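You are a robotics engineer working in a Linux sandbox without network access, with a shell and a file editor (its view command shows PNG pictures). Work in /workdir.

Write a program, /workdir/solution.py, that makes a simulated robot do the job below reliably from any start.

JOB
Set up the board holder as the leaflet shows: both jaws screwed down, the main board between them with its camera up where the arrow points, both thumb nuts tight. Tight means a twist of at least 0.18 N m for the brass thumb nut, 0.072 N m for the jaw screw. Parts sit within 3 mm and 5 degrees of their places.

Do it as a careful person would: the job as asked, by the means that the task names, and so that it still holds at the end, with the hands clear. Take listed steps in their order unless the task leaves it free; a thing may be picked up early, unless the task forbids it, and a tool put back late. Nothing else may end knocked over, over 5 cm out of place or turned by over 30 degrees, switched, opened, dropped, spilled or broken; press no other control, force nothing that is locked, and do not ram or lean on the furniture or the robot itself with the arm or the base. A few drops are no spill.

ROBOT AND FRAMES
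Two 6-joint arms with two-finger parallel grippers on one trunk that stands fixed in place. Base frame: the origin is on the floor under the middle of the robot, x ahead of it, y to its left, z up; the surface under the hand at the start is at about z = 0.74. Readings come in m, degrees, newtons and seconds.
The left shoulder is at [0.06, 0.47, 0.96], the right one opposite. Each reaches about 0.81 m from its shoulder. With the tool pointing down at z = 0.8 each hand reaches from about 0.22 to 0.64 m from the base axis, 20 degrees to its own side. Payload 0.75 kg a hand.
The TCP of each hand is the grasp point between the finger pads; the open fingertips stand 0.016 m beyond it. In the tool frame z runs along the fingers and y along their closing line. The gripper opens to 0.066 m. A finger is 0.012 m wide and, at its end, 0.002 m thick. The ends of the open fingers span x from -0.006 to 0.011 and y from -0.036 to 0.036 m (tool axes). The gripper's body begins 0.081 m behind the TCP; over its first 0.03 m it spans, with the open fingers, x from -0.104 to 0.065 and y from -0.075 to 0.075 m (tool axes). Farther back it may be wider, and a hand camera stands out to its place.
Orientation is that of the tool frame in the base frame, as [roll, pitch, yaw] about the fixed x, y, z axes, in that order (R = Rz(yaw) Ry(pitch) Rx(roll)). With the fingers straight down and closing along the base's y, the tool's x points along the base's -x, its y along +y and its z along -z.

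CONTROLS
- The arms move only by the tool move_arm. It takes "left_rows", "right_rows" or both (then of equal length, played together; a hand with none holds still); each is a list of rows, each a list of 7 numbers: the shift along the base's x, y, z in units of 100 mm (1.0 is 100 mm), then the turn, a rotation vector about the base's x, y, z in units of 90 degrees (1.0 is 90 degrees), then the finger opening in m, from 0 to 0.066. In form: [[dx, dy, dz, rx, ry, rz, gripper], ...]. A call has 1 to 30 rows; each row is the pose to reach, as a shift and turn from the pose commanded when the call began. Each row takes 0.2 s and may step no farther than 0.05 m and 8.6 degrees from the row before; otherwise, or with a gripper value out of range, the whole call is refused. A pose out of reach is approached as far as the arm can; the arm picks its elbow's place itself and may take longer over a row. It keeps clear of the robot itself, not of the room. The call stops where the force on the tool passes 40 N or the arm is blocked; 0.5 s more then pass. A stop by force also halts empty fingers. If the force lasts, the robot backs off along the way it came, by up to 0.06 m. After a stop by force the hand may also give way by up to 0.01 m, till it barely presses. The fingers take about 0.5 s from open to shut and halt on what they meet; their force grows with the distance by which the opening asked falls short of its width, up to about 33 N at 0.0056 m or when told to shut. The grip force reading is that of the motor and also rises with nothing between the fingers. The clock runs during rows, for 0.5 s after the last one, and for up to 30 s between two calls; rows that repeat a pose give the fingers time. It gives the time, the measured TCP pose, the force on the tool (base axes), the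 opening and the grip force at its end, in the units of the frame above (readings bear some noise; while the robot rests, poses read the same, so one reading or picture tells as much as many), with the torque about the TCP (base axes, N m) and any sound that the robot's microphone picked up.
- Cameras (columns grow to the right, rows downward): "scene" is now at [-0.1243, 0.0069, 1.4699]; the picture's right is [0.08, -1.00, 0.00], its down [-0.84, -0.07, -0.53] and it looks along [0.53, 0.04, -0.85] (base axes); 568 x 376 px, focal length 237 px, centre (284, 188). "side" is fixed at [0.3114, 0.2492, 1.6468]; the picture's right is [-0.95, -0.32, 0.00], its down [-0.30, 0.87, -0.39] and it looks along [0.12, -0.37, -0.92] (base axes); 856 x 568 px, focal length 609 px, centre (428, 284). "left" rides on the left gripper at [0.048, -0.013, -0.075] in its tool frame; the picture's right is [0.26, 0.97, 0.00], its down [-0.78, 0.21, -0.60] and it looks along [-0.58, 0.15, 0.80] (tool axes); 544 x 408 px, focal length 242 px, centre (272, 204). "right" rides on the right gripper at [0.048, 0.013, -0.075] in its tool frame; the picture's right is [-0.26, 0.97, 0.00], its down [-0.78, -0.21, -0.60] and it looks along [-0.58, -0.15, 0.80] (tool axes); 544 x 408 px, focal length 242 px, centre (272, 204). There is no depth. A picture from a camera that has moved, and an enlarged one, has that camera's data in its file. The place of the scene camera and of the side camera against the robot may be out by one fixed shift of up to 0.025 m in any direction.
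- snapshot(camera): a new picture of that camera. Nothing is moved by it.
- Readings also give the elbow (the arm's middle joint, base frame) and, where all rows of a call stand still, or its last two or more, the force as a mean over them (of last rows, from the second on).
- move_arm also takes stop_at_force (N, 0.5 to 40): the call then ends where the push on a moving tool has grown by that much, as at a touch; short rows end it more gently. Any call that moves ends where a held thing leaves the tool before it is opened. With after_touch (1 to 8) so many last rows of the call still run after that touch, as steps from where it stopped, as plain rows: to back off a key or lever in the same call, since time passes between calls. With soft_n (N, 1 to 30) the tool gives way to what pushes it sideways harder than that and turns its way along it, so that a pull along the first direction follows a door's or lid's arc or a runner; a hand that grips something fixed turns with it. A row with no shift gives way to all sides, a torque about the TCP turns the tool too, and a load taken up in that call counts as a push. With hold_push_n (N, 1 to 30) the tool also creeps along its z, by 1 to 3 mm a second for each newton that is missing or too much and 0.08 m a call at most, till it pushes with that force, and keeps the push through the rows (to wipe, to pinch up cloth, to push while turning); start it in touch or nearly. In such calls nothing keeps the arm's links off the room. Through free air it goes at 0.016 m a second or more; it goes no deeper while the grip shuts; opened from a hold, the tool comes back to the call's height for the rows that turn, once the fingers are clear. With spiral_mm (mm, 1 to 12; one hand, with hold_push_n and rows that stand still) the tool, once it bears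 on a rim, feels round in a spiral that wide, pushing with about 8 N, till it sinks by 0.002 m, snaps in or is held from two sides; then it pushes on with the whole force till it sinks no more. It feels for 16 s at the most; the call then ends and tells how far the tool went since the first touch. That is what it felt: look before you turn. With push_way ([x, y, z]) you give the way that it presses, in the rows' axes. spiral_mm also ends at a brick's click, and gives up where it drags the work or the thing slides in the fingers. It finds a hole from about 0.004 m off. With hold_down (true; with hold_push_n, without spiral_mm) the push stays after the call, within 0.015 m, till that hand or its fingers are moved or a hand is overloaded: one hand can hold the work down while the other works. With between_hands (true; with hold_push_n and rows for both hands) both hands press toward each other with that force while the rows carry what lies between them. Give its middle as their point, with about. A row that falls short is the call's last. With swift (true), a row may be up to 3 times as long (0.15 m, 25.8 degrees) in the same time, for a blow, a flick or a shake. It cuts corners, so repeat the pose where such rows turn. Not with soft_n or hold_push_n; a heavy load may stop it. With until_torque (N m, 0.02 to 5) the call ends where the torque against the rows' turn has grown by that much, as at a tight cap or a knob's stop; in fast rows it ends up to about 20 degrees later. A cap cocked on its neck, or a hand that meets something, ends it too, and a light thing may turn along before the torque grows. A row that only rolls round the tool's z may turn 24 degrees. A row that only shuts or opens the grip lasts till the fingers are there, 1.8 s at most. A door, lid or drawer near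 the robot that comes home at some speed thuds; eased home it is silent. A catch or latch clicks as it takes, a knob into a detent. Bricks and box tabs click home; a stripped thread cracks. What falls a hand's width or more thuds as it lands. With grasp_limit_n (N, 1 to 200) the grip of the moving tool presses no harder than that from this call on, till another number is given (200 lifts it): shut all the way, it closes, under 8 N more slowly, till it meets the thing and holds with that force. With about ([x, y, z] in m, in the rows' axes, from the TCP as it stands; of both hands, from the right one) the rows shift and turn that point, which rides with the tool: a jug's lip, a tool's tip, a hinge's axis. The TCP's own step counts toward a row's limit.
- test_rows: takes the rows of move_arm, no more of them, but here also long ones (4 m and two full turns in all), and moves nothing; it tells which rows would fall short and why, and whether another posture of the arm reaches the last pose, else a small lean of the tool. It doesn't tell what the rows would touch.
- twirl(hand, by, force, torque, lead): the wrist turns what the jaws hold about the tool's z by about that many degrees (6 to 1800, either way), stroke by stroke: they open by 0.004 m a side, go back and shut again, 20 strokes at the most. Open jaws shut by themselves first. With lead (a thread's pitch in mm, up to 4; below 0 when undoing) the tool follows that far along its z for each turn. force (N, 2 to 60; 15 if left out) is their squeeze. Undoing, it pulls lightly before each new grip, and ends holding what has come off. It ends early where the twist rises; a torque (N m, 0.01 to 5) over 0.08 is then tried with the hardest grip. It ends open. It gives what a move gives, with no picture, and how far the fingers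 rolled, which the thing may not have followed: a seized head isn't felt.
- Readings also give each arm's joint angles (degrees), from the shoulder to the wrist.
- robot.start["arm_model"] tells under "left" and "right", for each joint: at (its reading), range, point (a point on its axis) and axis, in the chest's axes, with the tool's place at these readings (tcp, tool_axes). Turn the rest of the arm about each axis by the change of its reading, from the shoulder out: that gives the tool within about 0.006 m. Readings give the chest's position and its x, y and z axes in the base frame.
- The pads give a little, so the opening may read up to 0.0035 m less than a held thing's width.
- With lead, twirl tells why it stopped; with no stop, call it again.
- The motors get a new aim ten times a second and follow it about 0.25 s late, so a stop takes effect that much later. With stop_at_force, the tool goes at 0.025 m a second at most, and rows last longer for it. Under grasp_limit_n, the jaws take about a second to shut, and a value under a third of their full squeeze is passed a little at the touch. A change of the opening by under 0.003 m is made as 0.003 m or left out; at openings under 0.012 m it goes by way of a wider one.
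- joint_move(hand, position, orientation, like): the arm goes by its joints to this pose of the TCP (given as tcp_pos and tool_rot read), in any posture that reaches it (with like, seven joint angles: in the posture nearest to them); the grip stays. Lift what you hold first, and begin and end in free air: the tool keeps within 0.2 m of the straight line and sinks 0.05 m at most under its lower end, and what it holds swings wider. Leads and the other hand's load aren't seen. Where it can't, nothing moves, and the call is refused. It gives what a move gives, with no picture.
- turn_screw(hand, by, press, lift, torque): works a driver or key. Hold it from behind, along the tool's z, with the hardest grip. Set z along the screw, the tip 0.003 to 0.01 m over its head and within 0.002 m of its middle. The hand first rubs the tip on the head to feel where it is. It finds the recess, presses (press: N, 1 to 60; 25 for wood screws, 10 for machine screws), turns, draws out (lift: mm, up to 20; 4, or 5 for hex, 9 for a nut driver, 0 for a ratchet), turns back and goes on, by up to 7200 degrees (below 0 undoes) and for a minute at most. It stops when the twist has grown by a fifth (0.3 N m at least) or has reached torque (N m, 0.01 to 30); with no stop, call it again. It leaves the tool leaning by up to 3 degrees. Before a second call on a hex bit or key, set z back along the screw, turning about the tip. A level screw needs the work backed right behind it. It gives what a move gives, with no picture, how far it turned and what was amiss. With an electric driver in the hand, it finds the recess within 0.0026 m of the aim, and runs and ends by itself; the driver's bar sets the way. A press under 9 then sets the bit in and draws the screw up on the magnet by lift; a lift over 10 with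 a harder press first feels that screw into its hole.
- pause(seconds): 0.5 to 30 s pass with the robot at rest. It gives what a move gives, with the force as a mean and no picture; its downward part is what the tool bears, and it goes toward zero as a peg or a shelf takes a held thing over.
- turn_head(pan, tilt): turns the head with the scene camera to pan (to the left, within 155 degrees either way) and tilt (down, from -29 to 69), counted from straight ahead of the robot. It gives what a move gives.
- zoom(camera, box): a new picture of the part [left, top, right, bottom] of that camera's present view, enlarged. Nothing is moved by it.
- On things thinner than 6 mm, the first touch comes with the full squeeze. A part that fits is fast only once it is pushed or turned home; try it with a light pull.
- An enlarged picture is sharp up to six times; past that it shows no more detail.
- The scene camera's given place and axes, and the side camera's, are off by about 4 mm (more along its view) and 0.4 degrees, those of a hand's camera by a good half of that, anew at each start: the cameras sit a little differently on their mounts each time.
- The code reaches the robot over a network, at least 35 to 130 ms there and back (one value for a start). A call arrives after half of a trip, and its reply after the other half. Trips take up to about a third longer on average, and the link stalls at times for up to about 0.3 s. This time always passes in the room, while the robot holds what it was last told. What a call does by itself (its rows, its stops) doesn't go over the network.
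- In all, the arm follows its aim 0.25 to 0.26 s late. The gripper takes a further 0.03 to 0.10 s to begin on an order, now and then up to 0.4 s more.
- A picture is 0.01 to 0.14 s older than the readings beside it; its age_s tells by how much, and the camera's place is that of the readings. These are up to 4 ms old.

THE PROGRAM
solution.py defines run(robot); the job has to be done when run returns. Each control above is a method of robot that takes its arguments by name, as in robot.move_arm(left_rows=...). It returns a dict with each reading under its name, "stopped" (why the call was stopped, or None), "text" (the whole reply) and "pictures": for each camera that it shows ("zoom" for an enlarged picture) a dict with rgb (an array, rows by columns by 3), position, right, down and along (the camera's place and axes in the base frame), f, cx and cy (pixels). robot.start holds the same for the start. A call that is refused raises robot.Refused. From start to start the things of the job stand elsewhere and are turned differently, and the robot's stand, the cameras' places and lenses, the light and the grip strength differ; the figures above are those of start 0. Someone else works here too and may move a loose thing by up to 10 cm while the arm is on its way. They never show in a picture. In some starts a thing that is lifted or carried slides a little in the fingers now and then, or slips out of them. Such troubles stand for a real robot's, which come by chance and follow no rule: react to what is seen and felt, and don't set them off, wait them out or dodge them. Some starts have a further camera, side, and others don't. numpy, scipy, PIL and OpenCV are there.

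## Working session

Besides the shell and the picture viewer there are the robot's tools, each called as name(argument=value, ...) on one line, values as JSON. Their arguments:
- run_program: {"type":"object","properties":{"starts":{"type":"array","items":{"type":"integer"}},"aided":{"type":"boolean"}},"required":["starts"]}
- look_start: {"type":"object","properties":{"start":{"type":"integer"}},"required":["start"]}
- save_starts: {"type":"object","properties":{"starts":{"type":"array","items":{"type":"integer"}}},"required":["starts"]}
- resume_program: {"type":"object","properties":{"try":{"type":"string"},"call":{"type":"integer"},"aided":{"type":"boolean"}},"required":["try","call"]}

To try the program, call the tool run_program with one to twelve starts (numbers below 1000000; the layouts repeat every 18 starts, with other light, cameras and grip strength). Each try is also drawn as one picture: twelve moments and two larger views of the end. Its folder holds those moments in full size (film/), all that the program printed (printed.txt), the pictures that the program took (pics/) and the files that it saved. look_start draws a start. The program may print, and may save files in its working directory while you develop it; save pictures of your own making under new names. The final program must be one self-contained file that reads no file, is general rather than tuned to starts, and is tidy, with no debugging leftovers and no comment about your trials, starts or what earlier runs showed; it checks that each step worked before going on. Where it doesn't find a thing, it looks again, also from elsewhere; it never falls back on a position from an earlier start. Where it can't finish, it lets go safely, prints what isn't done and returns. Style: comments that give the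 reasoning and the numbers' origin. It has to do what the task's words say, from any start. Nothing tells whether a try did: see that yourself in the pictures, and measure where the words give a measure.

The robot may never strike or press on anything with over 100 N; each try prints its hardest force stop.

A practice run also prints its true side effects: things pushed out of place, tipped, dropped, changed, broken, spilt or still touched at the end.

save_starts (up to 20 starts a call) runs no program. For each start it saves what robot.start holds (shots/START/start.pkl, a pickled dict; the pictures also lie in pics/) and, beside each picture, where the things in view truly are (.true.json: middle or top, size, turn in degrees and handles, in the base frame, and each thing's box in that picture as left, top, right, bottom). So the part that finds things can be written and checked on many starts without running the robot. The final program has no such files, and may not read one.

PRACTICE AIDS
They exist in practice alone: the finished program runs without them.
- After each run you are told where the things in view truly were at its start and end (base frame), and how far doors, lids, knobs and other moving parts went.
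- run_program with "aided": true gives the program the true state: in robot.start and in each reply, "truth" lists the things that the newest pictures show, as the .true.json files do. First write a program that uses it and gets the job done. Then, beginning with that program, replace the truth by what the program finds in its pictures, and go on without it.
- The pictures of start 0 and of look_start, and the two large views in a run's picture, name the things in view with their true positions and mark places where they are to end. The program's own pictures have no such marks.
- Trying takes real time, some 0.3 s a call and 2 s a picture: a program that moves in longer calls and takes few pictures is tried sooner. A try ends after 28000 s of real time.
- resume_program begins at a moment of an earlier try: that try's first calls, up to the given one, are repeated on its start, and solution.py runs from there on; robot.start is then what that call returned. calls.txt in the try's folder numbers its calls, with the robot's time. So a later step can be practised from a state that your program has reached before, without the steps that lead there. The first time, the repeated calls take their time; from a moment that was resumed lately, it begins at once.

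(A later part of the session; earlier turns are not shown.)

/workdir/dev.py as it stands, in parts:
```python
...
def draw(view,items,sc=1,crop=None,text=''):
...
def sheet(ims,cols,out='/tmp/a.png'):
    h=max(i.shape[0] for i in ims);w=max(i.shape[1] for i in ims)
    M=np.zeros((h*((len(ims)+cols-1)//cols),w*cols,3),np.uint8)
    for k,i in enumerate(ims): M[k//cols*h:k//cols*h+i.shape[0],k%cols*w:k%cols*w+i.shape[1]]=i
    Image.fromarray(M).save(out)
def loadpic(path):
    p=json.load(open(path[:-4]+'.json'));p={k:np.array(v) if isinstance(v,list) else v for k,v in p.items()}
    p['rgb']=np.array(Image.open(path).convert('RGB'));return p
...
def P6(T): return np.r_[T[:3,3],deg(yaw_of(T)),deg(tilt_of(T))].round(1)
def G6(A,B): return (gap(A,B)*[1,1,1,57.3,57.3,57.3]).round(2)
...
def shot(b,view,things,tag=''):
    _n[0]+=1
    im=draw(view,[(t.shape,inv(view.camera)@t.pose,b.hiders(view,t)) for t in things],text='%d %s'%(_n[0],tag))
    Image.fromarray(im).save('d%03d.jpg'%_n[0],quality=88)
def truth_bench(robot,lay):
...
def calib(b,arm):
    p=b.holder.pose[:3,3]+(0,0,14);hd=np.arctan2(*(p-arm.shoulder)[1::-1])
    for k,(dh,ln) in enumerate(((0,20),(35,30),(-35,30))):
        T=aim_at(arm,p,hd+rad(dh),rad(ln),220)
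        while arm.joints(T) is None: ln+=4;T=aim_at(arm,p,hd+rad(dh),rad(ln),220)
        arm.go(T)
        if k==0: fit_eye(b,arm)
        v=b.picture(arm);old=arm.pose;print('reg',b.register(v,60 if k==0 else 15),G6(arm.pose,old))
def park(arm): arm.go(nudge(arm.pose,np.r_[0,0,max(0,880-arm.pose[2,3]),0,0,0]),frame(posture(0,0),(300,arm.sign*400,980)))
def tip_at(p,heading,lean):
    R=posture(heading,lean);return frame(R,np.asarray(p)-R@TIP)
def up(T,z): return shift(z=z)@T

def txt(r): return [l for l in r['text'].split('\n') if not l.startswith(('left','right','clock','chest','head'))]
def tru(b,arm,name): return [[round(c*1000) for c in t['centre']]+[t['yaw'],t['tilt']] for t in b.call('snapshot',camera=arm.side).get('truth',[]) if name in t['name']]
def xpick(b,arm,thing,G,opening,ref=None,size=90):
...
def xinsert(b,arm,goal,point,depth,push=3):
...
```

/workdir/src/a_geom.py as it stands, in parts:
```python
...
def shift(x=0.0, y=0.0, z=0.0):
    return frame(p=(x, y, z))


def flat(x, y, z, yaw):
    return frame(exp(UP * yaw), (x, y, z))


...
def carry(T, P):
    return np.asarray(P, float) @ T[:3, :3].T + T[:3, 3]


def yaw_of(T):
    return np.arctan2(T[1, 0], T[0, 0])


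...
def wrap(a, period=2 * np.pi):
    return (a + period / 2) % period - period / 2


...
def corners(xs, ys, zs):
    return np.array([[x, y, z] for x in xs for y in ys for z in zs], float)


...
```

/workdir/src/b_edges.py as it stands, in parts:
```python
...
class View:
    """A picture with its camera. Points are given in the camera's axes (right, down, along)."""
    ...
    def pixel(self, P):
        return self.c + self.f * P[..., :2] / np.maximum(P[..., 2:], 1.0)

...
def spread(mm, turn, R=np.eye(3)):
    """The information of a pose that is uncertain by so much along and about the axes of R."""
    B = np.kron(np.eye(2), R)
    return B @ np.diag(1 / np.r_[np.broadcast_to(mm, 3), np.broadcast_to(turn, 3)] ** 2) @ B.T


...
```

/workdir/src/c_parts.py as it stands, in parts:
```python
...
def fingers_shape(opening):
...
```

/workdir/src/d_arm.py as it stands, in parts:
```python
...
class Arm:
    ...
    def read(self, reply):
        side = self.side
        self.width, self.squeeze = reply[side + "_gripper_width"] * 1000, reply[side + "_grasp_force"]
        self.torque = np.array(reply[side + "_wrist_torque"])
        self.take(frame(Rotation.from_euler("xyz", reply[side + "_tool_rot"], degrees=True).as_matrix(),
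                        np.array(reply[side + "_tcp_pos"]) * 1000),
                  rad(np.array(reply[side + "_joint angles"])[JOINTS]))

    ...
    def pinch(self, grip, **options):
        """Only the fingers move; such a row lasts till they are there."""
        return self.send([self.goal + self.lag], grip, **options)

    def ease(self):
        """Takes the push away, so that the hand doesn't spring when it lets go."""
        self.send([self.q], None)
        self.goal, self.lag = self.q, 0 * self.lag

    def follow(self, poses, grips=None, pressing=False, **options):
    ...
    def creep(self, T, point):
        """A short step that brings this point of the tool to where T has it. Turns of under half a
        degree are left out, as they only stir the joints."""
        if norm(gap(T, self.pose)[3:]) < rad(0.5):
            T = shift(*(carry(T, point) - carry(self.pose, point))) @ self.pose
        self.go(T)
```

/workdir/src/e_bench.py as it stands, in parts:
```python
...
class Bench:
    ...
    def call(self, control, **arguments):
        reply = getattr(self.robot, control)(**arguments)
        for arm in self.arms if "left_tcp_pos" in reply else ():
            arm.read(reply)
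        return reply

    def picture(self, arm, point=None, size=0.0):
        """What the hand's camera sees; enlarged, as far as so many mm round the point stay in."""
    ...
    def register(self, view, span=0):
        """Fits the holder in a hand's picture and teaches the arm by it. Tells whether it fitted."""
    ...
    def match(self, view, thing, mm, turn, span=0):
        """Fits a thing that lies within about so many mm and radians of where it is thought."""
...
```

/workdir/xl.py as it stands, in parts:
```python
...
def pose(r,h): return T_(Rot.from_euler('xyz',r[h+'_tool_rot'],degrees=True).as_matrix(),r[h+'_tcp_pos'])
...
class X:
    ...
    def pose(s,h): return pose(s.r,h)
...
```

resume_program(try="020_start19", call=201, aided=true)

```text
start 19: the program ran to its end; ended at 386 s after 44 calls; force stops 0; side effects: bh screw1 is still touched; picture: runs/023_start19/film.png
truly, at the start (base frame, m): blue holder jaw middle [0.384, 0.107, 0.748], turned 154.0 degrees; blue holder jaw middle [0.445, -0.313, 0.748], turned 163.0 degrees; green main board middle [0.235, -0.072, 0.753], turned -100.0 degrees; jaw screw middle [0.32, 0.155, 0.755], turned -90.0 degrees; jaw screw middle [0.32, 0.119, 0.755], turned -90.0 degrees; brass thumb nut middle [0.291, -0.212, 0.746], turned -53.0 degrees; brass thumb nut middle [0.311, -0.34, 0.746], turned -107.0 degrees; stubby screwdriver middle [0.243, 0.171, 0.756], turned -58.0 degrees; leaflet middle [0.604, -0.029, 0.873], turned -99.0 degrees
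truly, at the end (base frame, m): blue holder jaw middle [0.385, -0.008, 0.762], turned 90.0 degrees; blue holder jaw middle [0.445, -0.313, 0.748], turned 163.0 degrees; green main board middle [0.235, -0.072, 0.753], turned -100.0 degrees; jaw screw middle [0.32, 0.155, 0.755], turned -90.0 degrees; jaw screw middle [0.385, 0.01, 0.759], turned -86.0 degrees; brass thumb nut middle [0.291, -0.212, 0.746], turned -53.0 degrees; brass thumb nut middle [0.311, -0.34, 0.746], turned -107.0 degrees; leaflet middle [0.604, -0.029, 0.873], turned -99.0 degrees; stubby screwdriver middle [0.243, 0.171, 0.756], turned -58.0 degrees; yellow screwdriver middle [0.268, -0.785, 0.81], turned 137.0 degrees
loosen [(0.03, True, [-82.0]), (0.05, True, [-82.0]), (0.07, True, [-82.0]), (0.09, True, [-82.0]), (0.11, True, [-81.0]), (0.13, False, [-72.0])]
[-22.0]
0.02 True [-71.0] [0.389, 0.0168, 0.7835] 100.0 0.0074
0.02 True [-73.0] [0.389, 0.0167, 0.7835] 98.1 0.0074
0.03 True [-74.0] [0.3891, 0.0166, 0.7834] 95.8 0.0074
0.04 True [-76.0] [0.3892, 0.0165, 0.7833] 93.5 0.0074
0.05 True [-77.0] [0.3893, 0.0164, 0.7833] 91.4 0.0074
0.06 True [-78.0] [0.3892, 0.0164, 0.7834] 91.1 0.0074
0.07 True [-79.0] [0.3892, 0.0163, 0.7833] 89.3 0.0074
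0.08 True [-79.0] [0.3894, 0.0163, 0.7833] 87.1 0.0074
0.09 True [-80.0] [0.3895, 0.0161, 0.7833] 84.4 0.0074
0.1 True [-80.0] [0.3896, 0.016, 0.7834] 82.5 0.0074
0.11 False [-82.0] [0.3893, 0.0146, 0.7835] 53.6 0.0074
0.12 False [-84.0] [0.3887, 0.0136, 0.7831] 24.1 0.0074
0.13 False [-84.0] [0.3872, 0.0133, 0.7832] -5.5 0.0074
0.14 False [-86.0] [0.3866, 0.0135, 0.7831] -35.6 0.0076
```

```bash
cd /workdir; python - <<'E'
import json,glob
for lay in (2,9,8):
    seen={}
    for f in sorted(glob.glob(f'shots/{lay}/pics/*.true.json')):
        for t in json.load(open(f))['things']:
            seen[tuple(t['centre'])]=(t['name'],t['yaw'],t['size'])
    print(lay,[(v[0].split()[-1],[round(c*1000) for c in k],v[1]) for k,v in seen.items() if abs(k[1])<.45]); print([v[2] for v in seen.values() if 'board' in v[0]])
E
cat > solution.py <<'E'
exec(open('/workdir/dev.py').read())
def place_jaw(b,A,jaw,k):
    H=b.holder.pose;seat=H@flat(k*JAW_X,0,STUD_TOP,0 if k>0 else np.pi)
    hd=min((0,np.pi),key=lambda h:abs(wrap(yaw_of(jaw.pose)+h-(-A.sign*1.0))))
    xpick(b,A,jaw,tip_at((0,0,6),hd,0),66,size=110)
    xinsert(b,A,seat,np.array([-9,0,0.]),4)
    for z in(-14,-22,-27,-29): A.go(up(seat,z)@inv(A.hold),pressing=z==-29)
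    A.ease();A.pinch(66);A.held=None;A.go(up(A.pose,30));jaw.pose=up(seat,PLATE-STUD_TOP);print('JAW',tru(b,A,'holder jaw'))
def run(robot):
    lay=int(os.getcwd().split('start')[-1])%18
    b=truth_bench(robot,lay);L,R=b.arms;H=b.holder.pose;jaws=sorted([t for t in b.things if t.name=='jaw'],key=lambda t:t.pose[1,3])
    park(R);calib(b,L);place_jaw(b,L,jaws[1],-1);park(L);calib(b,R);place_jaw(b,R,jaws[0],1)
    board=[t for t in b.things if t.name=='board'][0];A=R
    hd=min((0,np.pi),key=lambda h:abs(wrap(yaw_of(board.pose)+h-1.0)))
    G=tip_at((0,0,-2.5),hd,0) if lay==2 else tip_at((30,0,1),hd,0)
    xpick(b,A,board,G,58 if lay==2 else 30,size=150);print('BOARD',tru(b,A,'main board'),A.width)
    seat=H@shift(z=DECK)
    A.go(up(seat,40)@inv(A.hold),up(seat,22)@inv(A.hold));v=b.picture(A);b.register(v);shot(b,v,[b.holder,board,*jaws],'board over')
    for z in(12,7,5,5,2,-1,-3): A.creep(up(seat,z)@inv(A.hold),TIP);print(z,P6(inv(seat)@board.pose))
    A.ease();A.pinch(A.width+12);A.held=None;A.go(up(A.pose,30));print('BOARD',tru(b,A,'main board'));board.pose=seat
    v=b.picture(A);b.register(v);shot(b,v,[b.holder,board,*jaws],'board in')
    nut=min([t for t in b.things if t.name=='nut'],key=lambda t:norm(t.pose[:2,3]-(400,-250)));nut.pose=flat(*nut.pose[:3,3],0)
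    xpick(b,A,nut,tip_at((0,0,5),rad(60),0),44,size=70)
    c=carry(H,(STUD_X,0,STUD_TOP));goal=flat(*c,yaw_of(nut.pose));xinsert(b,A,goal,np.zeros(3),4)
    A.go(up(goal,-10)@inv(A.hold),pressing=True);z=carry(A.pose,TIP)[2];A.held=None
    at=lambda h,z:tip_at((c[0],c[1],z),rad(h),0);h0=60;me=lambda:[t[2:4] for t in tru(b,A,'nut') if norm(t[:2]-c[:2])<9]
    for i in range(18):
        r=A.follow([at(h,z-1.5) for h in np.linspace(h0,-30,int((h0+30)/8)+2)[1:]],pressing=True,until_torque=.08)
        print(i,r['stopped'],A.width,round(carry(A.pose,TIP)[2],1),me())
        if r['stopped']: break
        A.ease();A.pinch(38);h0=150;z=max(z-.5,TABLE+DECK+6)
        A.follow([at(h,z+2) for h in np.linspace(-30,h0,24)[1:]]);A.creep(at(h0,z),TIP);A.pinch(0)
    for tq in(.05,.1,.15,.2,.25,.3,.35,.4,.5,.6,.8):
        r=robot.move_arm(right_rows=[[0,0,0,0,0,-(i+1)/90,0] for i in range(15)],until_torque=tq);print(tq,bool(r['stopped']),r['right_wrist_torque'][2],me(),txt(r)[2:])
    robot.move_arm(right_rows=[[0,0,0,0,0,0,.04]]);robot.move_arm(right_rows=[[0,0,.4,0,0,0,.04]])
E
```

```text
2 [('jaw', [437, 116, 748], -167.0), ('jaw', [426, -259, 748], -33.0), ('board', [287, 13, 742], -123.0), ('screw', [320, 155, 755], -90.0), ('screw', [320, 119, 755], -90.0), ('nut', [303, -218, 746], -80.0), ('nut', [272, -362, 746], -66.0), ('screwdriver', [217, 159, 756], -83.0)]
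[[0.1, 0.044, 0.004]]
9 [('jaw', [476, 139, 748], -98.0), ('jaw', [390, -258, 748], -4.0), ('board', [266, 39, 742], -93.0), ('screw', [320, 155, 755], -90.0), ('screw', [320, 119, 755], -90.0), ('nut', [235, -176, 746], -57.0), ('nut', [239, -251, 746], -27.0), ('screwdriver', [227, 180, 756], -79.0), ('leaflet', [614, -174, 873], -93.0)]
[[0.1, 0.044, 0.004]]
8 [('jaw', [426, 185, 748], -176.0), ('jaw', [476, -284, 748], -30.0), ('board', [317, -36, 742], -59.0), ('screw', [370, 155, 755], -90.0), ('screw', [370, 119, 755], -90.0), ('nut', [328, -216, 746], -89.0), ('nut', [420, -377, 746], -143.0), ('screwdriver', [308, 86, 756], -65.0), ('leaflet', [721, -50, 873], -76.0)]
[[0.1, 0.044, 0.004]]
```

run_program(starts=[2,9], aided=true)

```text
start 2: the program ran to its end; ended at 299 s after 209 calls; force stops 0; side effects: none; picture: runs/024_start2/film.png
truly, at the start (base frame, m): blue holder jaw middle [0.437, 0.116, 0.748], turned -167.0 degrees; blue holder jaw middle [0.426, -0.259, 0.748], turned -33.0 degrees; green main board middle [0.287, 0.013, 0.742], turned -123.0 degrees; jaw screw middle [0.32, 0.155, 0.755], turned -90.0 degrees; jaw screw middle [0.32, 0.119, 0.755], turned -90.0 degrees; brass thumb nut middle [0.303, -0.218, 0.746], turned -80.0 degrees; brass thumb nut middle [0.272, -0.362, 0.746], turned -66.0 degrees; stubby screwdriver middle [0.217, 0.159, 0.756], turned -83.0 degrees
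truly, at the end (base frame, m): blue holder jaw middle [0.385, -0.008, 0.762], turned 90.0 degrees; blue holder jaw middle [0.385, -0.146, 0.762], turned -91.0 degrees; green main board middle [0.288, 0.013, 0.742], turned -123.0 degrees; jaw screw middle [0.32, 0.155, 0.755], turned -90.0 degrees; jaw screw middle [0.32, 0.119, 0.755], turned -90.0 degrees; brass thumb nut middle [0.385, -0.138, 0.774], turned -75.0 degrees; brass thumb nut middle [0.272, -0.362, 0.746], turned -66.0 degrees; leaflet middle [0.7, -0.18, 0.873], turned -86.0 degrees; stubby screwdriver middle [0.217, 0.159, 0.756], turned -83.0 degrees
12  0.04 -0.1  -0.06 -0.27]
reg True [-0.07  0.12  1.27 -0.12  0.14 -0.08]
try [0.08 0.44 2.41] [-0.45  0.19 -6.24]
JAW [[385, -8, 762, 90.0, 0], [426, -259, 748, -33.0, 0]]
eye 0.9754098360655737 [-2.27  1.19  0.27 -0.01  0.44  0.26]
reg True [ 1.38 -2.41 -0.94 -1.14  0.3   0.77]
reg True [-0.75  1.02 -0.87  0.08  0.57  0.46]
reg True [ 1.02  0.56  0.9   0.03  0.12 -0.01]
jaw 0.9672897196261683 [ 1.19  0.09 -1.6  -0.54  0.09  0.05]
jaw 0.9719626168224299 [-0.26 -0.35  0.1   0.02 -0.09  0.07]
at [-0.09 -0.36  0.19 -0.24 -0.02 -0.16]
grip 59.7 27.7
held 0.8870056497175142 [ 0.36 -0.04  1.32  0.08 -0.21 -0.06]
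reg True [ 0.26 -0.69  0.03  0.07  0.06 -0.08]
try [ 0.51 -0.8  -0.3 ] [ 0.62 -0.69 -3.3 ]
JAW [[385, -8, 762, 90.0, 0], [385, -147, 762, -90.0, 0]]
board 0.9833795013850416 [ 2.83  0.21  0.    0.08  0.12 -0.06]
board 0.9861878453038674 [ 0.09 -0.27 -0.01  0.09  0.03 -0.01]
at [-0.09  0.13  3.01  0.08 -0.16 -0.01]
grip 42.8 27.5
held 0.08264462809917356 [-0.55  1.2   0.44 -0.6   0.37 -0.03]
BOARD [[288, 13, 742, -123.0, 0]] 0.0
12 [-1.9 -2.2 11.7  0.2  0.2]
7 [0.2 0.3 6.4 0.2 0.1]
5 [1.1 0.2 4.8 0.2 0.2]
5 [-1.1  0.6  4.5  0.3  0.2]
2 [ 0.7 -0.2  1.1  0.6  0.3]
-1 [ 1.  -0.5 -1.5  0.1  0.2]
-3 [-0.6  0.5 -2.6 -0.2  0.1]
BOARD [[288, 13, 742, -123.0, 0]]
nut 0.9230769230769231 [ 1.35 -0.55 -1.35 -0.01 -0.01  0.14]
nut 0.9245283018867925 [ 0.03 -0.21 -0.07  0.04  0.    0.  ]
at [ 1.11  2.41  0.47  0.32 -0.19 -0.2 ]
grip 26.4 27.9
held 0.8478260869565217 [ 0.08 -0.23  0.33  0.05 -0.66 -0.  ]
reg True [-0.04  0.42  0.34 -0.08 -0.15 -0.09]
try [-1.22 -0.22  0.17] [-1.44 -0.15 -0.71]
reg True [-0.13  0.1  -0.46 -0.02 -0.02 -0.02]
try [-0.85 -0.31  0.15] [-0.67  0.08 -5.57]
0 None 26.4 777.3 [[779, -167.0]]
1 None 26.4 777.3 [[779, 15.0]]
2 None 26.4 774.2 [[778, -165.0]]
3 None 26.4 774.8 [[778, 15.0]]
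4 None 26.4 773.0 [[777, -165.0]]
5 None 26.4 771.6 [[777, 15.0]]
6 None 26.4 771.7 [[776, -165.0]]
7 None 26.4 774.1 [[776, 15.0]]
8 None 26.4 770.5 [[775, -165.0]]
9 stopped in row 17 (right hand): the torque grew by the amount asked; the commanded pose is now the measured one 26.4 770.0 [[775, 89.0]]
0.05 False 0.03 [[775, 75.0]] []
0.1 False 0.07 [[775, 60.0]] []
0.15 False 0.05 [[775, 44.0]] []
0.2 False 0.05 [[775, 29.0]] []
0.25 False 0.07 [[775, 14.0]] []
0.3 False 0.07 [[775, -1.0]] []
0.35 False -0.02 [[775, -16.0]] []
0.4 False -0.06 [[775, -32.0]] []
0.5 False 0.26 [[775, -45.0]] []
0.6 False 0.06 [[774, -61.0]] []
0.8 False 0.07 [[774, -75.0]] []

start 9: the program crashed; ended at 21 s after 19 calls; force stops 0; side effects: bh jaw0 is still touched; picture: runs/024_start9/film.png
truly, at the start (base frame, m): blue holder jaw middle [0.476, 0.139, 0.748], turned -98.0 degrees; blue holder jaw middle [0.39, -0.258, 0.748], turned -4.0 degrees; green main board middle [0.266, 0.039, 0.742], turned -93.0 degrees; jaw screw middle [0.32, 0.155, 0.755], turned -90.0 degrees; jaw screw middle [0.32, 0.119, 0.755], turned -90.0 degrees; brass thumb nut middle [0.235, -0.176, 0.746], turned -57.0 degrees; brass thumb nut middle [0.239, -0.251, 0.746], turned -27.0 degrees; stubby screwdriver middle [0.227, 0.18, 0.756], turned -79.0 degrees; leaflet middle [0.614, -0.174, 0.873], turned -93.0 degrees
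truly, at the end (base frame, m): blue holder jaw middle [0.476, 0.141, 0.8], turned -98.0 degrees; blue holder jaw middle [0.39, -0.258, 0.748], turned -4.0 degrees; green main board middle [0.266, 0.039, 0.742], turned -93.0 degrees; brass thumb nut middle [0.235, -0.176, 0.746], turned -57.0 degrees; brass thumb nut middle [0.239, -0.251, 0.746], turned -27.0 degrees; stubby screwdriver middle [0.227, 0.18, 0.756], turned -79.0 degrees; leaflet middle [0.614, -0.174, 0.873], turned -93.0 degrees; yellow screwdriver middle [0.268, -0.785, 0.81], turned 137.0 degrees
eye 0.7049180327868853 [-2.23  1.71  0.4   0.35  0.58 -0.81]
reg True [ 1.53 -5.94 -4.49  0.2  -2.8  -1.03]
reg True [-0.35  1.7   0.38 -0.45 -1.29 -0.03]
reg True [-0.26 -0.54  0.06 -0.36 -0.25  0.24]
jaw 0.9626168224299065 [ 2.57 -2.07  0.06  0.07  0.07 -0.11]
jaw 0.9813084112149533 [-0.03 -0.03 -0.24 -0.05  0.    0.01]
at [ 0.35  0.44  0.46 -0.13 -0.07  0.03]
grip 59.4 33.3
held 0.5231481481481481 [-0.94 -0.77 -0.3  -0.26 -0.12  0.06]
Traceback (most recent call last):
  File "solution.py", line 12, in run
    park(R);calib(b,L);place_jaw(b,L,jaws[1],-1);park(L);calib(b,R);place_jaw(b,R,jaws[0],1)
                       ~~~~~~~~~^^^^^^^^^^^^^^^^
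  File "solution.py", line 6, in place_jaw
    xinsert(b,A,seat,np.array([-9,0,0.]),4)
    ~~~~~~~^^^^^^^^^^^^^^^^^^^^^^^^^^^^^^^^
  File "<string>", line 80, in xinsert
  File "/workdir/src/d_arm.py", line 190, in go
    return self.follow(poses[1:], grip, pressing, **options)
           ~~~~~~~~~~~^^^^^^^^^^^^^^^^^^^^^^^^^^^^^^^^^^^^^^
  File "/workdir/src/d_arm.py", line 182, in follow
    raise Trouble("a pose is out of the %s arm's reach" % self.side)
<run_path>.Trouble: a pose is out of the left arm's reach
```

```bash
cd /workdir; cp solution.py /tmp/probe_board.py; cat > solution.py <<'E'
exec(open('/workdir/dev.py').read())
def run(robot):
    lay=int(os.getcwd().split('start')[-1])%18
    b=truth_bench(robot,lay);L,R=b.arms;H=b.holder.pose
    park(R);calib(b,L);A=L
    board=[t for t in b.things if t.name=='board'][0]
    hd=min((0,np.pi),key=lambda h:abs(wrap(yaw_of(board.pose)+h+1.0)))
    for name,p,op,lean,lim in(('edge',(0,0,-6),56,0,200),('edge',(0,0,-14),56,0,200),('edge',(0,0,-6),56,0,10),('edge lean',(0,0,-3),56,35,200),('cam',(30,0,-1),28,0,200),('cam lean',(30,0,1.5),28,35,200),('shield',(-19,0,-2),42,0,200)):
        G=tip_at(p,hd,rad(lean));T=lambda z:up(board.pose@G,z-p[2])
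        A.go(up(A.pose,30),T(50),grip=op)
        v=b.picture(A,board.pose[:3,3],150);s=b.match(v,board,(8,8,1),(.004,.004,.1),30);board.pose=flat(*s.place[:2,3],TABLE,yaw_of(s.place))
        for z in(14,7,4): A.creep(T(z),TIP)
        A.go(T(p[2]));z0=carry(A.pose,TIP)[2]-TABLE
        A.pinch(0,grasp_limit_n=lim);w=A.width;z1=carry(A.pose,TIP)[2]-TABLE
        if lean==0 and lim==200: shot(b,b.picture(A,carry(A.pose,TIP),70),[],name)
        A.ease();A.go(up(A.pose,3));w1=A.width;A.go(up(A.pose,25));print(name,p,lim,'z',z0.round(1),z1.round(1),'w',w,w1,A.width,A.squeeze,tru(b,A,'main board'))
        if A.width>5: b.call('pause',seconds=5);print('  5s',tru(b,A,'main board'));A.go(T(6));A.go(T(0));A.ease()
        A.pinch(op,grasp_limit_n=200)
    A.go(up(A.pose,40))
E
```

```text
(no output)
```

run_program(starts=[2,9], aided=true)

```text
start 2: the program ran to its end; ended at 119 s after 117 calls; force stops 0; side effects: none; picture: runs/025_start2/film.png
truly, at the start (base frame, m): blue holder jaw middle [0.437, 0.116, 0.748], turned -167.0 degrees; blue holder jaw middle [0.426, -0.259, 0.748], turned -33.0 degrees; green main board middle [0.287, 0.013, 0.742], turned -123.0 degrees; jaw screw middle [0.32, 0.155, 0.755], turned -90.0 degrees; jaw screw middle [0.32, 0.119, 0.755], turned -90.0 degrees; brass thumb nut middle [0.303, -0.218, 0.746], turned -80.0 degrees; brass thumb nut middle [0.272, -0.362, 0.746], turned -66.0 degrees; stubby screwdriver middle [0.217, 0.159, 0.756], turned -83.0 degrees
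truly, at the end (base frame, m): blue holder jaw middle [0.437, 0.116, 0.748], turned -167.0 degrees; blue holder jaw middle [0.426, -0.259, 0.748], turned -33.0 degrees; green main board middle [0.295, -0.002, 0.742], turned -118.0 degrees; jaw screw middle [0.32, 0.155, 0.755], turned -90.0 degrees; jaw screw middle [0.32, 0.119, 0.755], turned -90.0 degrees; brass thumb nut middle [0.303, -0.218, 0.746], turned -80.0 degrees; brass thumb nut middle [0.272, -0.362, 0.746], turned -66.0 degrees; stubby screwdriver middle [0.217, 0.159, 0.756], turned -83.0 degrees; yellow screwdriver middle [0.267, -0.785, 0.81], turned 137.0 degrees; leaflet middle [0.7, -0.18, 0.873], turned -86.0 degrees
eye 0.9754098360655737 [-0.78 -3.03  0.17 -0.15  0.27  0.18]
reg True [ 6.55  9.07 -5.61  2.25  0.92 -0.78]
reg True [-1.22  1.36 -2.01 -0.08 -1.1   0.11]
reg True [ 0.7  -0.06  1.28 -0.28 -0.14  0.14]
edge (0, 0, -6) 200 z -0.7 -0.8 w 42.8 0.0 0.0 21.6 [[288, 12, 742, -123.0, 0]]
edge (0, 0, -14) 200 z -1.2 -0.3 w 42.8 0.0 0.0 21.5 [[295, 6, 742, -124.0, 0]]
edge (0, 0, -6) 10 z -0.9 -0.9 w 43.3 24.8 10.9 0.1 [[297, 6, 742, -125.0, 0]]
  5s [[297, 6, 742, -125.0, 0]]
edge lean (0, 0, -3) 200 z 2.5 2.0 w 42.8 42.8 0.0 21.5 [[296, 1, 742, -118.0, 0]]
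cam (30, 0, -1) 200 z -0.2 -0.2 w 15.0 15.0 15.0 27.6 [[299, -2, 774, -118.0, 1]]
  5s [[300, -3, 776, -118.0, 1]]
cam lean (30, 0, 1.5) 200 z 2.9 3.0 w 14.8 14.8 14.8 28.3 [[298, -3, 773, -118.0, 0]]
  5s [[297, -3, 774, -118.0, 0]]
shield (-19, 0, -2) 200 z 0.3 0.3 w 30.900000000000002 30.900000000000002 30.900000000000002 28.1 [[298, -2, 770, -118.0, 0]]
  5s [[299, -3, 773, -118.0, 1]]

start 9: the program ran to its end; ended at 115 s after 112 calls; force stops 0; side effects: none; picture: runs/025_start9/film.png
truly, at the start (base frame, m): blue holder jaw middle [0.476, 0.139, 0.748], turned -98.0 degrees; blue holder jaw middle [0.39, -0.258, 0.748], turned -4.0 degrees; green main board middle [0.266, 0.039, 0.742], turned -93.0 degrees; jaw screw middle [0.32, 0.155, 0.755], turned -90.0 degrees; jaw screw middle [0.32, 0.119, 0.755], turned -90.0 degrees; brass thumb nut middle [0.235, -0.176, 0.746], turned -57.0 degrees; brass thumb nut middle [0.239, -0.251, 0.746], turned -27.0 degrees; stubby screwdriver middle [0.227, 0.18, 0.756], turned -79.0 degrees; leaflet middle [0.614, -0.174, 0.873], turned -93.0 degrees
truly, at the end (base frame, m): blue holder jaw middle [0.476, 0.139, 0.748], turned -98.0 degrees; blue holder jaw middle [0.39, -0.258, 0.748], turned -4.0 degrees; green main board middle [0.25, 0.037, 0.742], turned -86.0 degrees; jaw screw middle [0.32, 0.119, 0.755], turned -90.0 degrees; brass thumb nut middle [0.235, -0.176, 0.746], turned -57.0 degrees; brass thumb nut middle [0.239, -0.251, 0.746], turned -27.0 degrees; stubby screwdriver middle [0.227, 0.18, 0.756], turned -79.0 degrees; yellow screwdriver middle [0.268, -0.785, 0.81], turned 137.0 degrees; leaflet middle [0.614, -0.174, 0.873], turned -93.0 degrees
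eye 0.6967213114754098 [-2.12  1.52 -0.18  0.4   0.62 -0.87]
reg True [ 1.9  -6.   -4.75  0.22 -2.9  -1.05]
reg True [-0.11  1.98  0.06 -0.34 -1.27  0.03]
reg True [-0.58 -0.93 -0.4  -0.32 -0.17  0.23]
edge (0, 0, -6) 200 z -4.9 -5.1 w 42.8 42.8 42.8 32.9 [[267, 37, 773, -92.0, 0]]
  5s [[267, 36, 775, -92.0, 0]]
edge (0, 0, -14) 200 z -5.3 -5.2 w 42.8 0.0 0.0 25.9 [[262, 38, 742, -91.0, 0]]
edge (0, 0, -6) 10 z -4.9 -5.2 w 43.4 25.0 11.0 0.0 [[260, 38, 742, -91.0, 0]]
  5s [[260, 38, 742, -91.0, 0]]
edge lean (0, 0, -3) 200 z -0.4 -0.5 w 42.8 42.8 42.8 32.7 [[261, 37, 770, -90.0, 0]]
  5s [[261, 37, 771, -90.0, 0]]
cam (30, 0, -1) 200 z 0.5 -1.0 w 0.0 0.0 0.0 26.2 [[250, 37, 742, -86.0, 0]]
cam lean (30, 0, 1.5) 200 z 3.9 4.3 w 0.0 0.0 0.0 25.9 [[250, 37, 742, -86.0, 0]]
shield (-19, 0, -2) 200 z -0.6 -0.7 w 0.0 0.0 0.0 25.4 [[250, 37, 742, -86.0, 0]]
```

```bash
cd /workdir; ls runs/025_start9/pics | head -12; rm -f /tmp/a.png; python - <<'E'
exec(open('/workdir/dev.py').read())
fs=sorted(glob.glob('runs/025_start9/pics/*.png'))
ims=[np.array(Image.open(f).convert('RGB')) for f in fs if 'zoom' in f or 'left' in f]
print([f.split('/')[-1] for f in fs][:14])
sheet(ims[1:5]+[np.array(Image.open('runs/025_start9/d001.jpg')),np.array(Image.open('runs/025_start9/d003.jpg'))],3)
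E
```

```text
000_left.json
000_left.png
000_right.json
000_right.png
000_scene.json
000_scene.png
000_side.json
000_side.png
004_zoom.json
004_zoom.png
005_left.json
005_left.png
['000_left.png', '000_right.png', '000_scene.png', '000_side.png', '004_zoom.png', '005_left.png', '007_left.png', '010_left.png', '012_zoom.png', '019_zoom.png', '023_left.png', '027_left.png', '033_zoom.png', '040_zoom.png']
```

View /tmp/a.png

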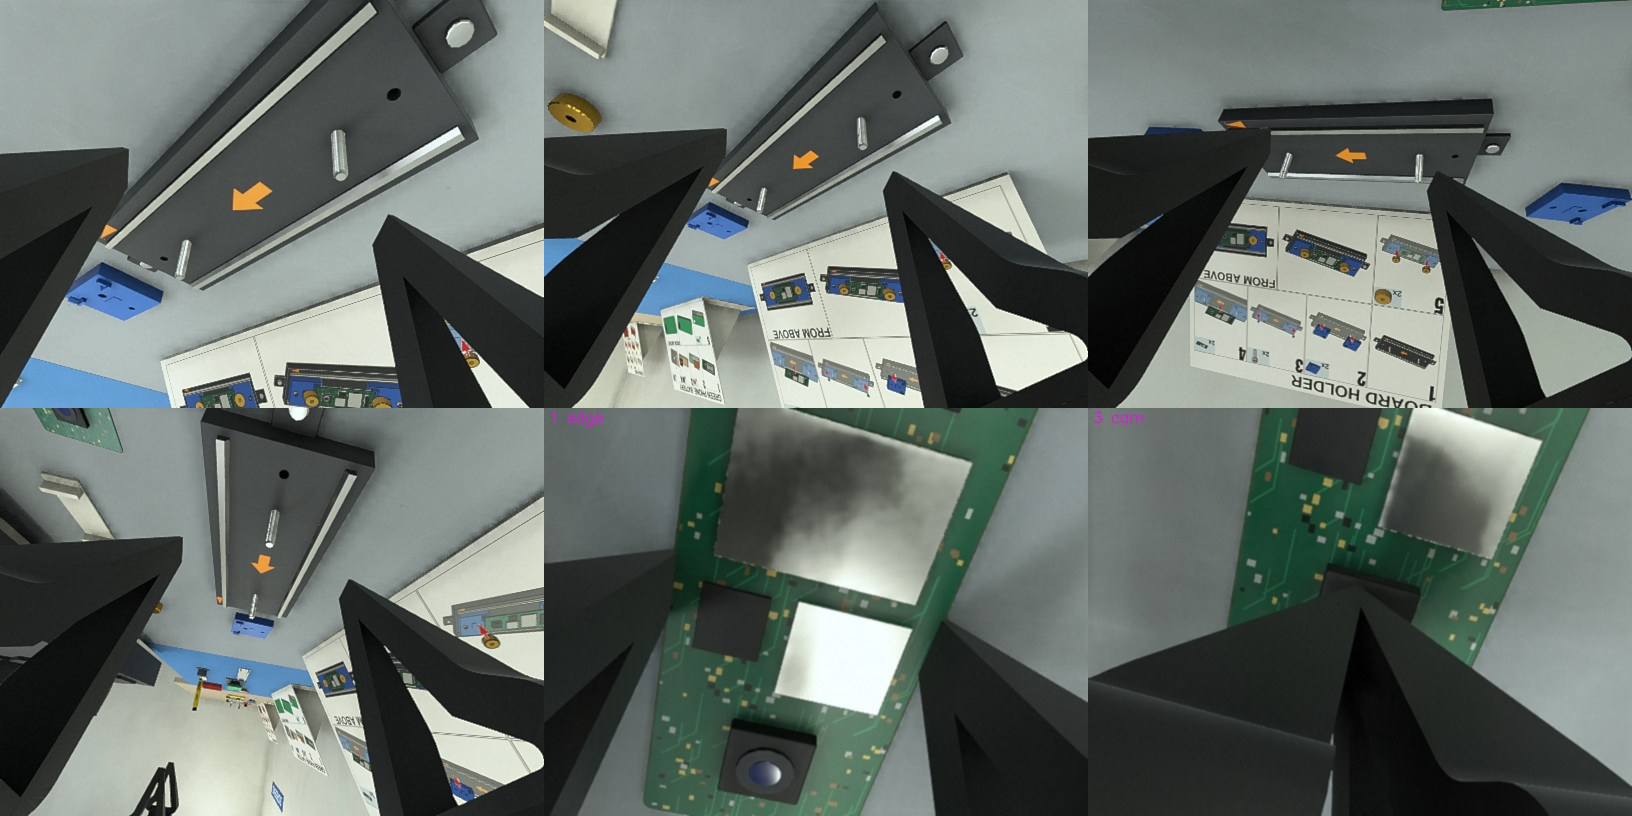

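```bash
cd /workdir; rm -f /tmp/a.png; cat > /tmp/eye.py <<'E'
exec(open('/workdir/dev.py').read())
class Rb: pass
ims=[]
for k in range(18):
    rb=Rb();rb.start=pickle.load(open(f'shots/{k}/start.pkl','rb'));b=Bench(rb);out=[]
    for arm in b.arms:
        v=arm.lens;T=inv(arm.eye)
        f=fit(v,fingers_shape(arm.width),T,(16,12,6,3,2),(T,spread(2.5,rad(.3))))
        out+=[round(v.f),round(f.share,2),G6(inv(f.pose),arm.eye)]
    print(k,*out)
rb.start=pickle.load(open(f'shots/9/start.pkl','rb'));b=Bench(rb);arm=b.arms[0]
v=View(loadpic('runs/025_start9/pics/004_zoom.png'));T=inv(arm.eye)
f=fit(v,fingers_shape(arm.width),T,(24,12,6,3,2),(T,spread(2.5,rad(.3))));print(f.share,v.f,v.c,arm.lens.f,arm.lens.c)
sheet([draw(v,[(fingers_shape(arm.width),f.pose)],2)],1)
E
python /tmp/eye.py
```

```text
0 242 0.99 [-0.33 -2.72  1.64 -0.07  0.29 -0.01] 242 0.95 [-0.21 -2.21 -0.41  0.08  0.26  0.21]
1 242 0.97 [-1.8   0.77  0.71 -0.    0.29 -0.03] 242 0.98 [-1.23 -0.24  1.67  0.07  0.12  0.05]
2 242 1.0 [-0.76 -3.02  0.5  -0.17  0.22  0.18] 242 0.97 [-2.23  1.14  0.52 -0.03  0.39  0.25]
3 242 0.93 [ 2.09 -0.74  0.    0.04  0.19 -0.17] 242 0.98 [-1.   -2.46  2.23  0.06  0.21  0.16]
4 242 0.99 [-1.39  0.38 -1.38 -0.27  0.13 -0.03] 242 0.89 [-3.5   0.83 -1.74 -0.08  0.25  0.15]
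5 242 0.99 [-4.    0.38  1.57  0.04  0.13 -0.22] 242 1.0 [-1.25 -0.56 -2.49  0.13  0.31  0.07]
6 242 1.0 [-1.16 -0.3  -1.11  0.01  0.29 -0.12] 242 1.0 [ 1.5   1.11 -4.66  0.02  0.28  0.15]
7 242 0.97 [ 0.25  2.5   0.95 -0.1   0.15  0.03] 242 0.98 [-2.35  0.83  3.77 -0.04  0.25  0.28]
8 242 0.98 [-1.41 -1.07  0.39 -0.05  0.14  0.01] 242 0.95 [-4.93 -2.04 -1.62 -0.07  0.43  0.2 ]
9 242 1.0 [-3.21  3.57  5.07  0.03  0.36 -0.22] 242 0.95 [-3.5   0.76  0.63  0.02  0.15 -0.04]
10 242 0.99 [-3.93  1.26  2.99 -0.    0.52 -0.1 ] 242 0.96 [ 0.01  1.02 -0.54  0.1   0.3  -0.04]
11 242 0.99 [-0.29  1.94 -0.39 -0.09  0.29 -0.16] 242 1.0 [ 0.09  1.44 -1.42  0.04  0.05  0.16]
12 242 0.93 [-4.95  0.66  3.32  0.14  0.33 -0.23] 242 0.94 [-4.95  0.4  -1.63 -0.01  0.32  0.19]
13 242 0.99 [-2.41  0.01 -1.01 -0.13  0.24 -0.14] 242 0.98 [-1.59  0.49 -1.93 -0.05  0.27  0.2 ]
14 242 0.98 [ 1.05  1.41 -1.11  0.    0.23 -0.11] 242 0.98 [-2.52  1.72  1.62 -0.04  0.17  0.08]
15 242 0.98 [ 1.6  -2.49 -0.86 -0.2   0.16  0.11] 242 0.98 [-2.96 -0.16 -1.23  0.2   0.08  0.03]
16 242 0.96 [-4.12  2.03  2.86 -0.17  0.21 -0.08] 242 0.98 [-3.3   2.05 -4.02 -0.    0.3   0.1 ]
17 242 0.98 [-0.41  0.74  2.84 -0.19  0.16 -0.07] 242 0.91 [-0.19  2.26  0.36  0.06  0.18  0.12]
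0.6967213114754098 378.0 [268.1 265.7] 241.8 [272. 204.]
```

View /tmp/a.png

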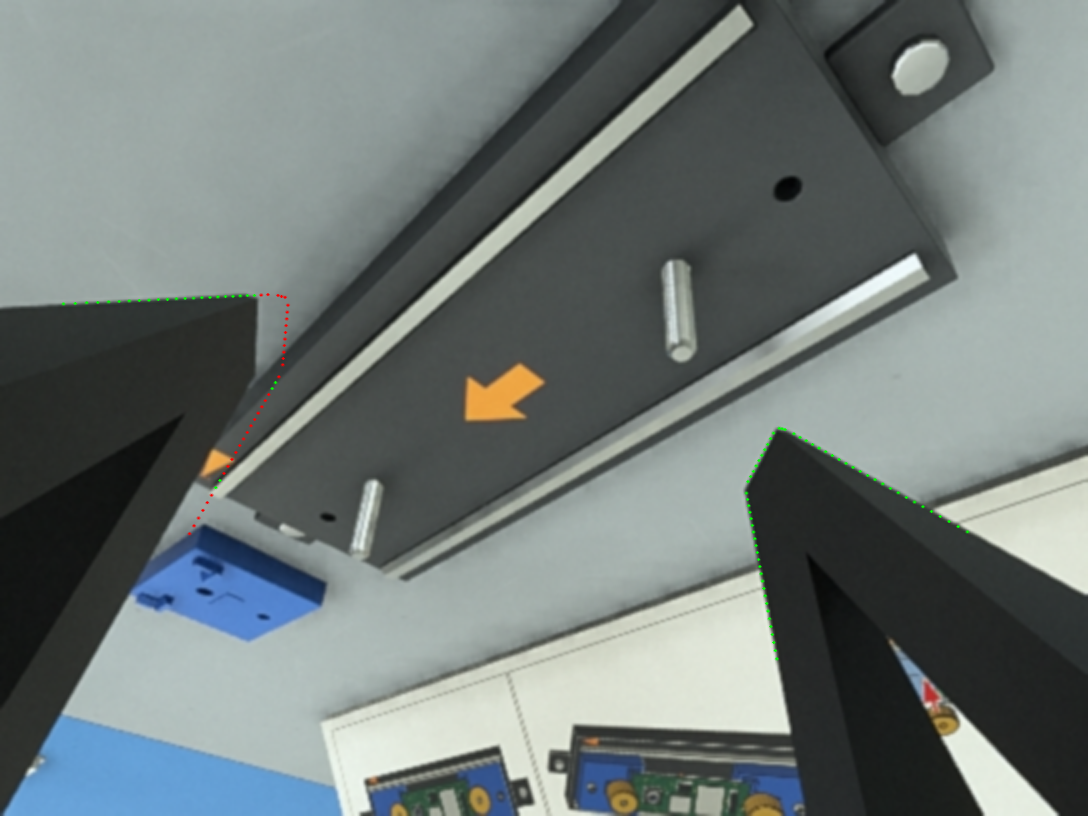

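```bash
cd /workdir; tail -4 runs/024_start2/calls.txt; cat > solution.py <<'E'
import numpy as np
def run(robot):
    def me(): return [(t['centre'][2],t['yaw']) for t in robot.snapshot(camera='right').get('truth',[]) if 'nut' in t['name'] and abs(t['centre'][1]+.138)<.01]
    def roll(a,step,g,dz=0,**k):
        n=max(1,int(abs(a)/step));return robot.move_arm(right_rows=[[0,0,dz/100,0,0,a/90*(i+1)/n,g] for i in range(n)],**k)
    def grip(g): robot.move_arm(right_rows=[[0,0,0,0,0,0,g]])
    q0=robot.start['right_joint angles'][6];print(q0,robot.start['right_tool_rot'])
    def back(a): grip(.038);roll(a,8,.038);grip(0)
    roll(1,1,0,dz=2);back(150)
    for i in range(22):
        r=roll(-60,4,0,until_torque=.16)
        if r['stopped']: print(i,me());break
        back(60)
    back(30);roll(30,4,0);print('loosened',me())
    for tq in(.05,.05,.05,.1,.14,.18,.22,.26,.3,.35,.4,.5,.6,.8,1.):
        r=roll(-20,1,0,until_torque=tq);print(tq,bool(r['stopped']),r['right_wrist_torque'][2],me(),[l for l in r['text'].split('\n') if 'sound' in l or 'crack' in l],r['right_grasp_force'])
    grip(.04);robot.move_arm(right_rows=[[0,0,.4,0,0,0,.04]])
E
```

```text
206 297.5 s move_arm
207 297.6 s snapshot
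208 298.5 s move_arm
209 299.2 s move_arm
```

resume_program(try="024_start2", call=207, aided=true)

```text
start 2: the program ran to its end; ended at 411 s after 67 calls; force stops 0; side effects: none; picture: runs/026_start2/film.png
truly, at the start (base frame, m): blue holder jaw middle [0.437, 0.116, 0.748], turned -167.0 degrees; blue holder jaw middle [0.426, -0.259, 0.748], turned -33.0 degrees; green main board middle [0.287, 0.013, 0.742], turned -123.0 degrees; jaw screw middle [0.32, 0.155, 0.755], turned -90.0 degrees; jaw screw middle [0.32, 0.119, 0.755], turned -90.0 degrees; brass thumb nut middle [0.303, -0.218, 0.746], turned -80.0 degrees; brass thumb nut middle [0.272, -0.362, 0.746], turned -66.0 degrees; stubby screwdriver middle [0.217, 0.159, 0.756], turned -83.0 degrees
truly, at the end (base frame, m): blue holder jaw middle [0.385, -0.008, 0.762], turned 90.0 degrees; blue holder jaw middle [0.385, -0.147, 0.762], turned -89.0 degrees; green main board middle [0.288, 0.013, 0.742], turned -123.0 degrees; jaw screw middle [0.32, 0.155, 0.755], turned -90.0 degrees; jaw screw middle [0.32, 0.119, 0.755], turned -90.0 degrees; brass thumb nut middle [0.385, -0.138, 0.773], turned -99.0 degrees; brass thumb nut middle [0.272, -0.362, 0.746], turned -66.0 degrees; leaflet middle [0.7, -0.18, 0.873], turned -86.0 degrees; stubby screwdriver middle [0.217, 0.159, 0.756], turned -83.0 degrees
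167.4 [-179.8, 4.0, 59.2]
6 [(0.773, -71.0)]
loosened [(0.773, -71.0)]
0.05 True -0.02 [(0.773, -71.0)] [] 28.5
0.05 True -0.02 [(0.773, -71.0)] [] 28.0
0.05 True 0.06 [(0.773, -72.0)] [] 28.0
0.1 True -0.04 [(0.773, -73.0)] [] 28.0
0.14 True 0.05 [(0.773, -73.0)] [] 27.8
0.18 True -0.01 [(0.773, -75.0)] [] 27.9
0.22 True -0.02 [(0.773, -76.0)] [] 28.0
0.26 True -0.09 [(0.773, -79.0)] [] 28.1
0.3 True 0.02 [(0.773, -82.0)] [] 28.2
0.35 False 0.3 [(0.773, -90.0)] [] 27.9
0.4 False 0.28 [(0.773, -92.0)] [] 27.8
0.5 False 0.19 [(0.773, -97.0)] [] 27.5
0.6 True 0.1 [(0.773, -98.0)] [] 27.9
0.8 True 0.07 [(0.773, -98.0)] [] 27.7
1.0 True 0.28 [(0.773, -99.0)] [] 28.2
```

```bash
cd /workdir; cat > solution.py <<'E'
exec(open('/workdir/dev.py').read())
def run(robot):
    b=Bench(robot)
    for a in b.arms: park(a)
    v=View(b.call('turn_head',pan=0,tilt=52)['pictures'].get('scene') or b.call('snapshot',camera='scene')['pictures']['scene'])
    def zoom(P,scale=None):
        uv=v.pixel(carry(inv(v.camera),P));lo,hi=uv.min(0),uv.max(0);half=v.size/2/(scale or (v.size/(hi-lo)).min());m=np.clip((lo+hi)/2,half,v.size-half)
        return b.call('zoom',camera='scene',box=np.r_[m-half,m+half].round().astype(int).tolist())
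    r=zoom(corners((150,800),(-480,400),(740,)));out={'over':r['pictures']['zoom'],'truth':r['truth'],'start':robot.start,'tiles':[]}
    for x in(270,440,640):
        for y in(-300,-50,200): out['tiles'].append(zoom(np.array([[x,y,745.]]),5)['pictures']['zoom'])
    pickle.dump(out,open('x.pkl','wb'))
E
```

```text
(no output)
```

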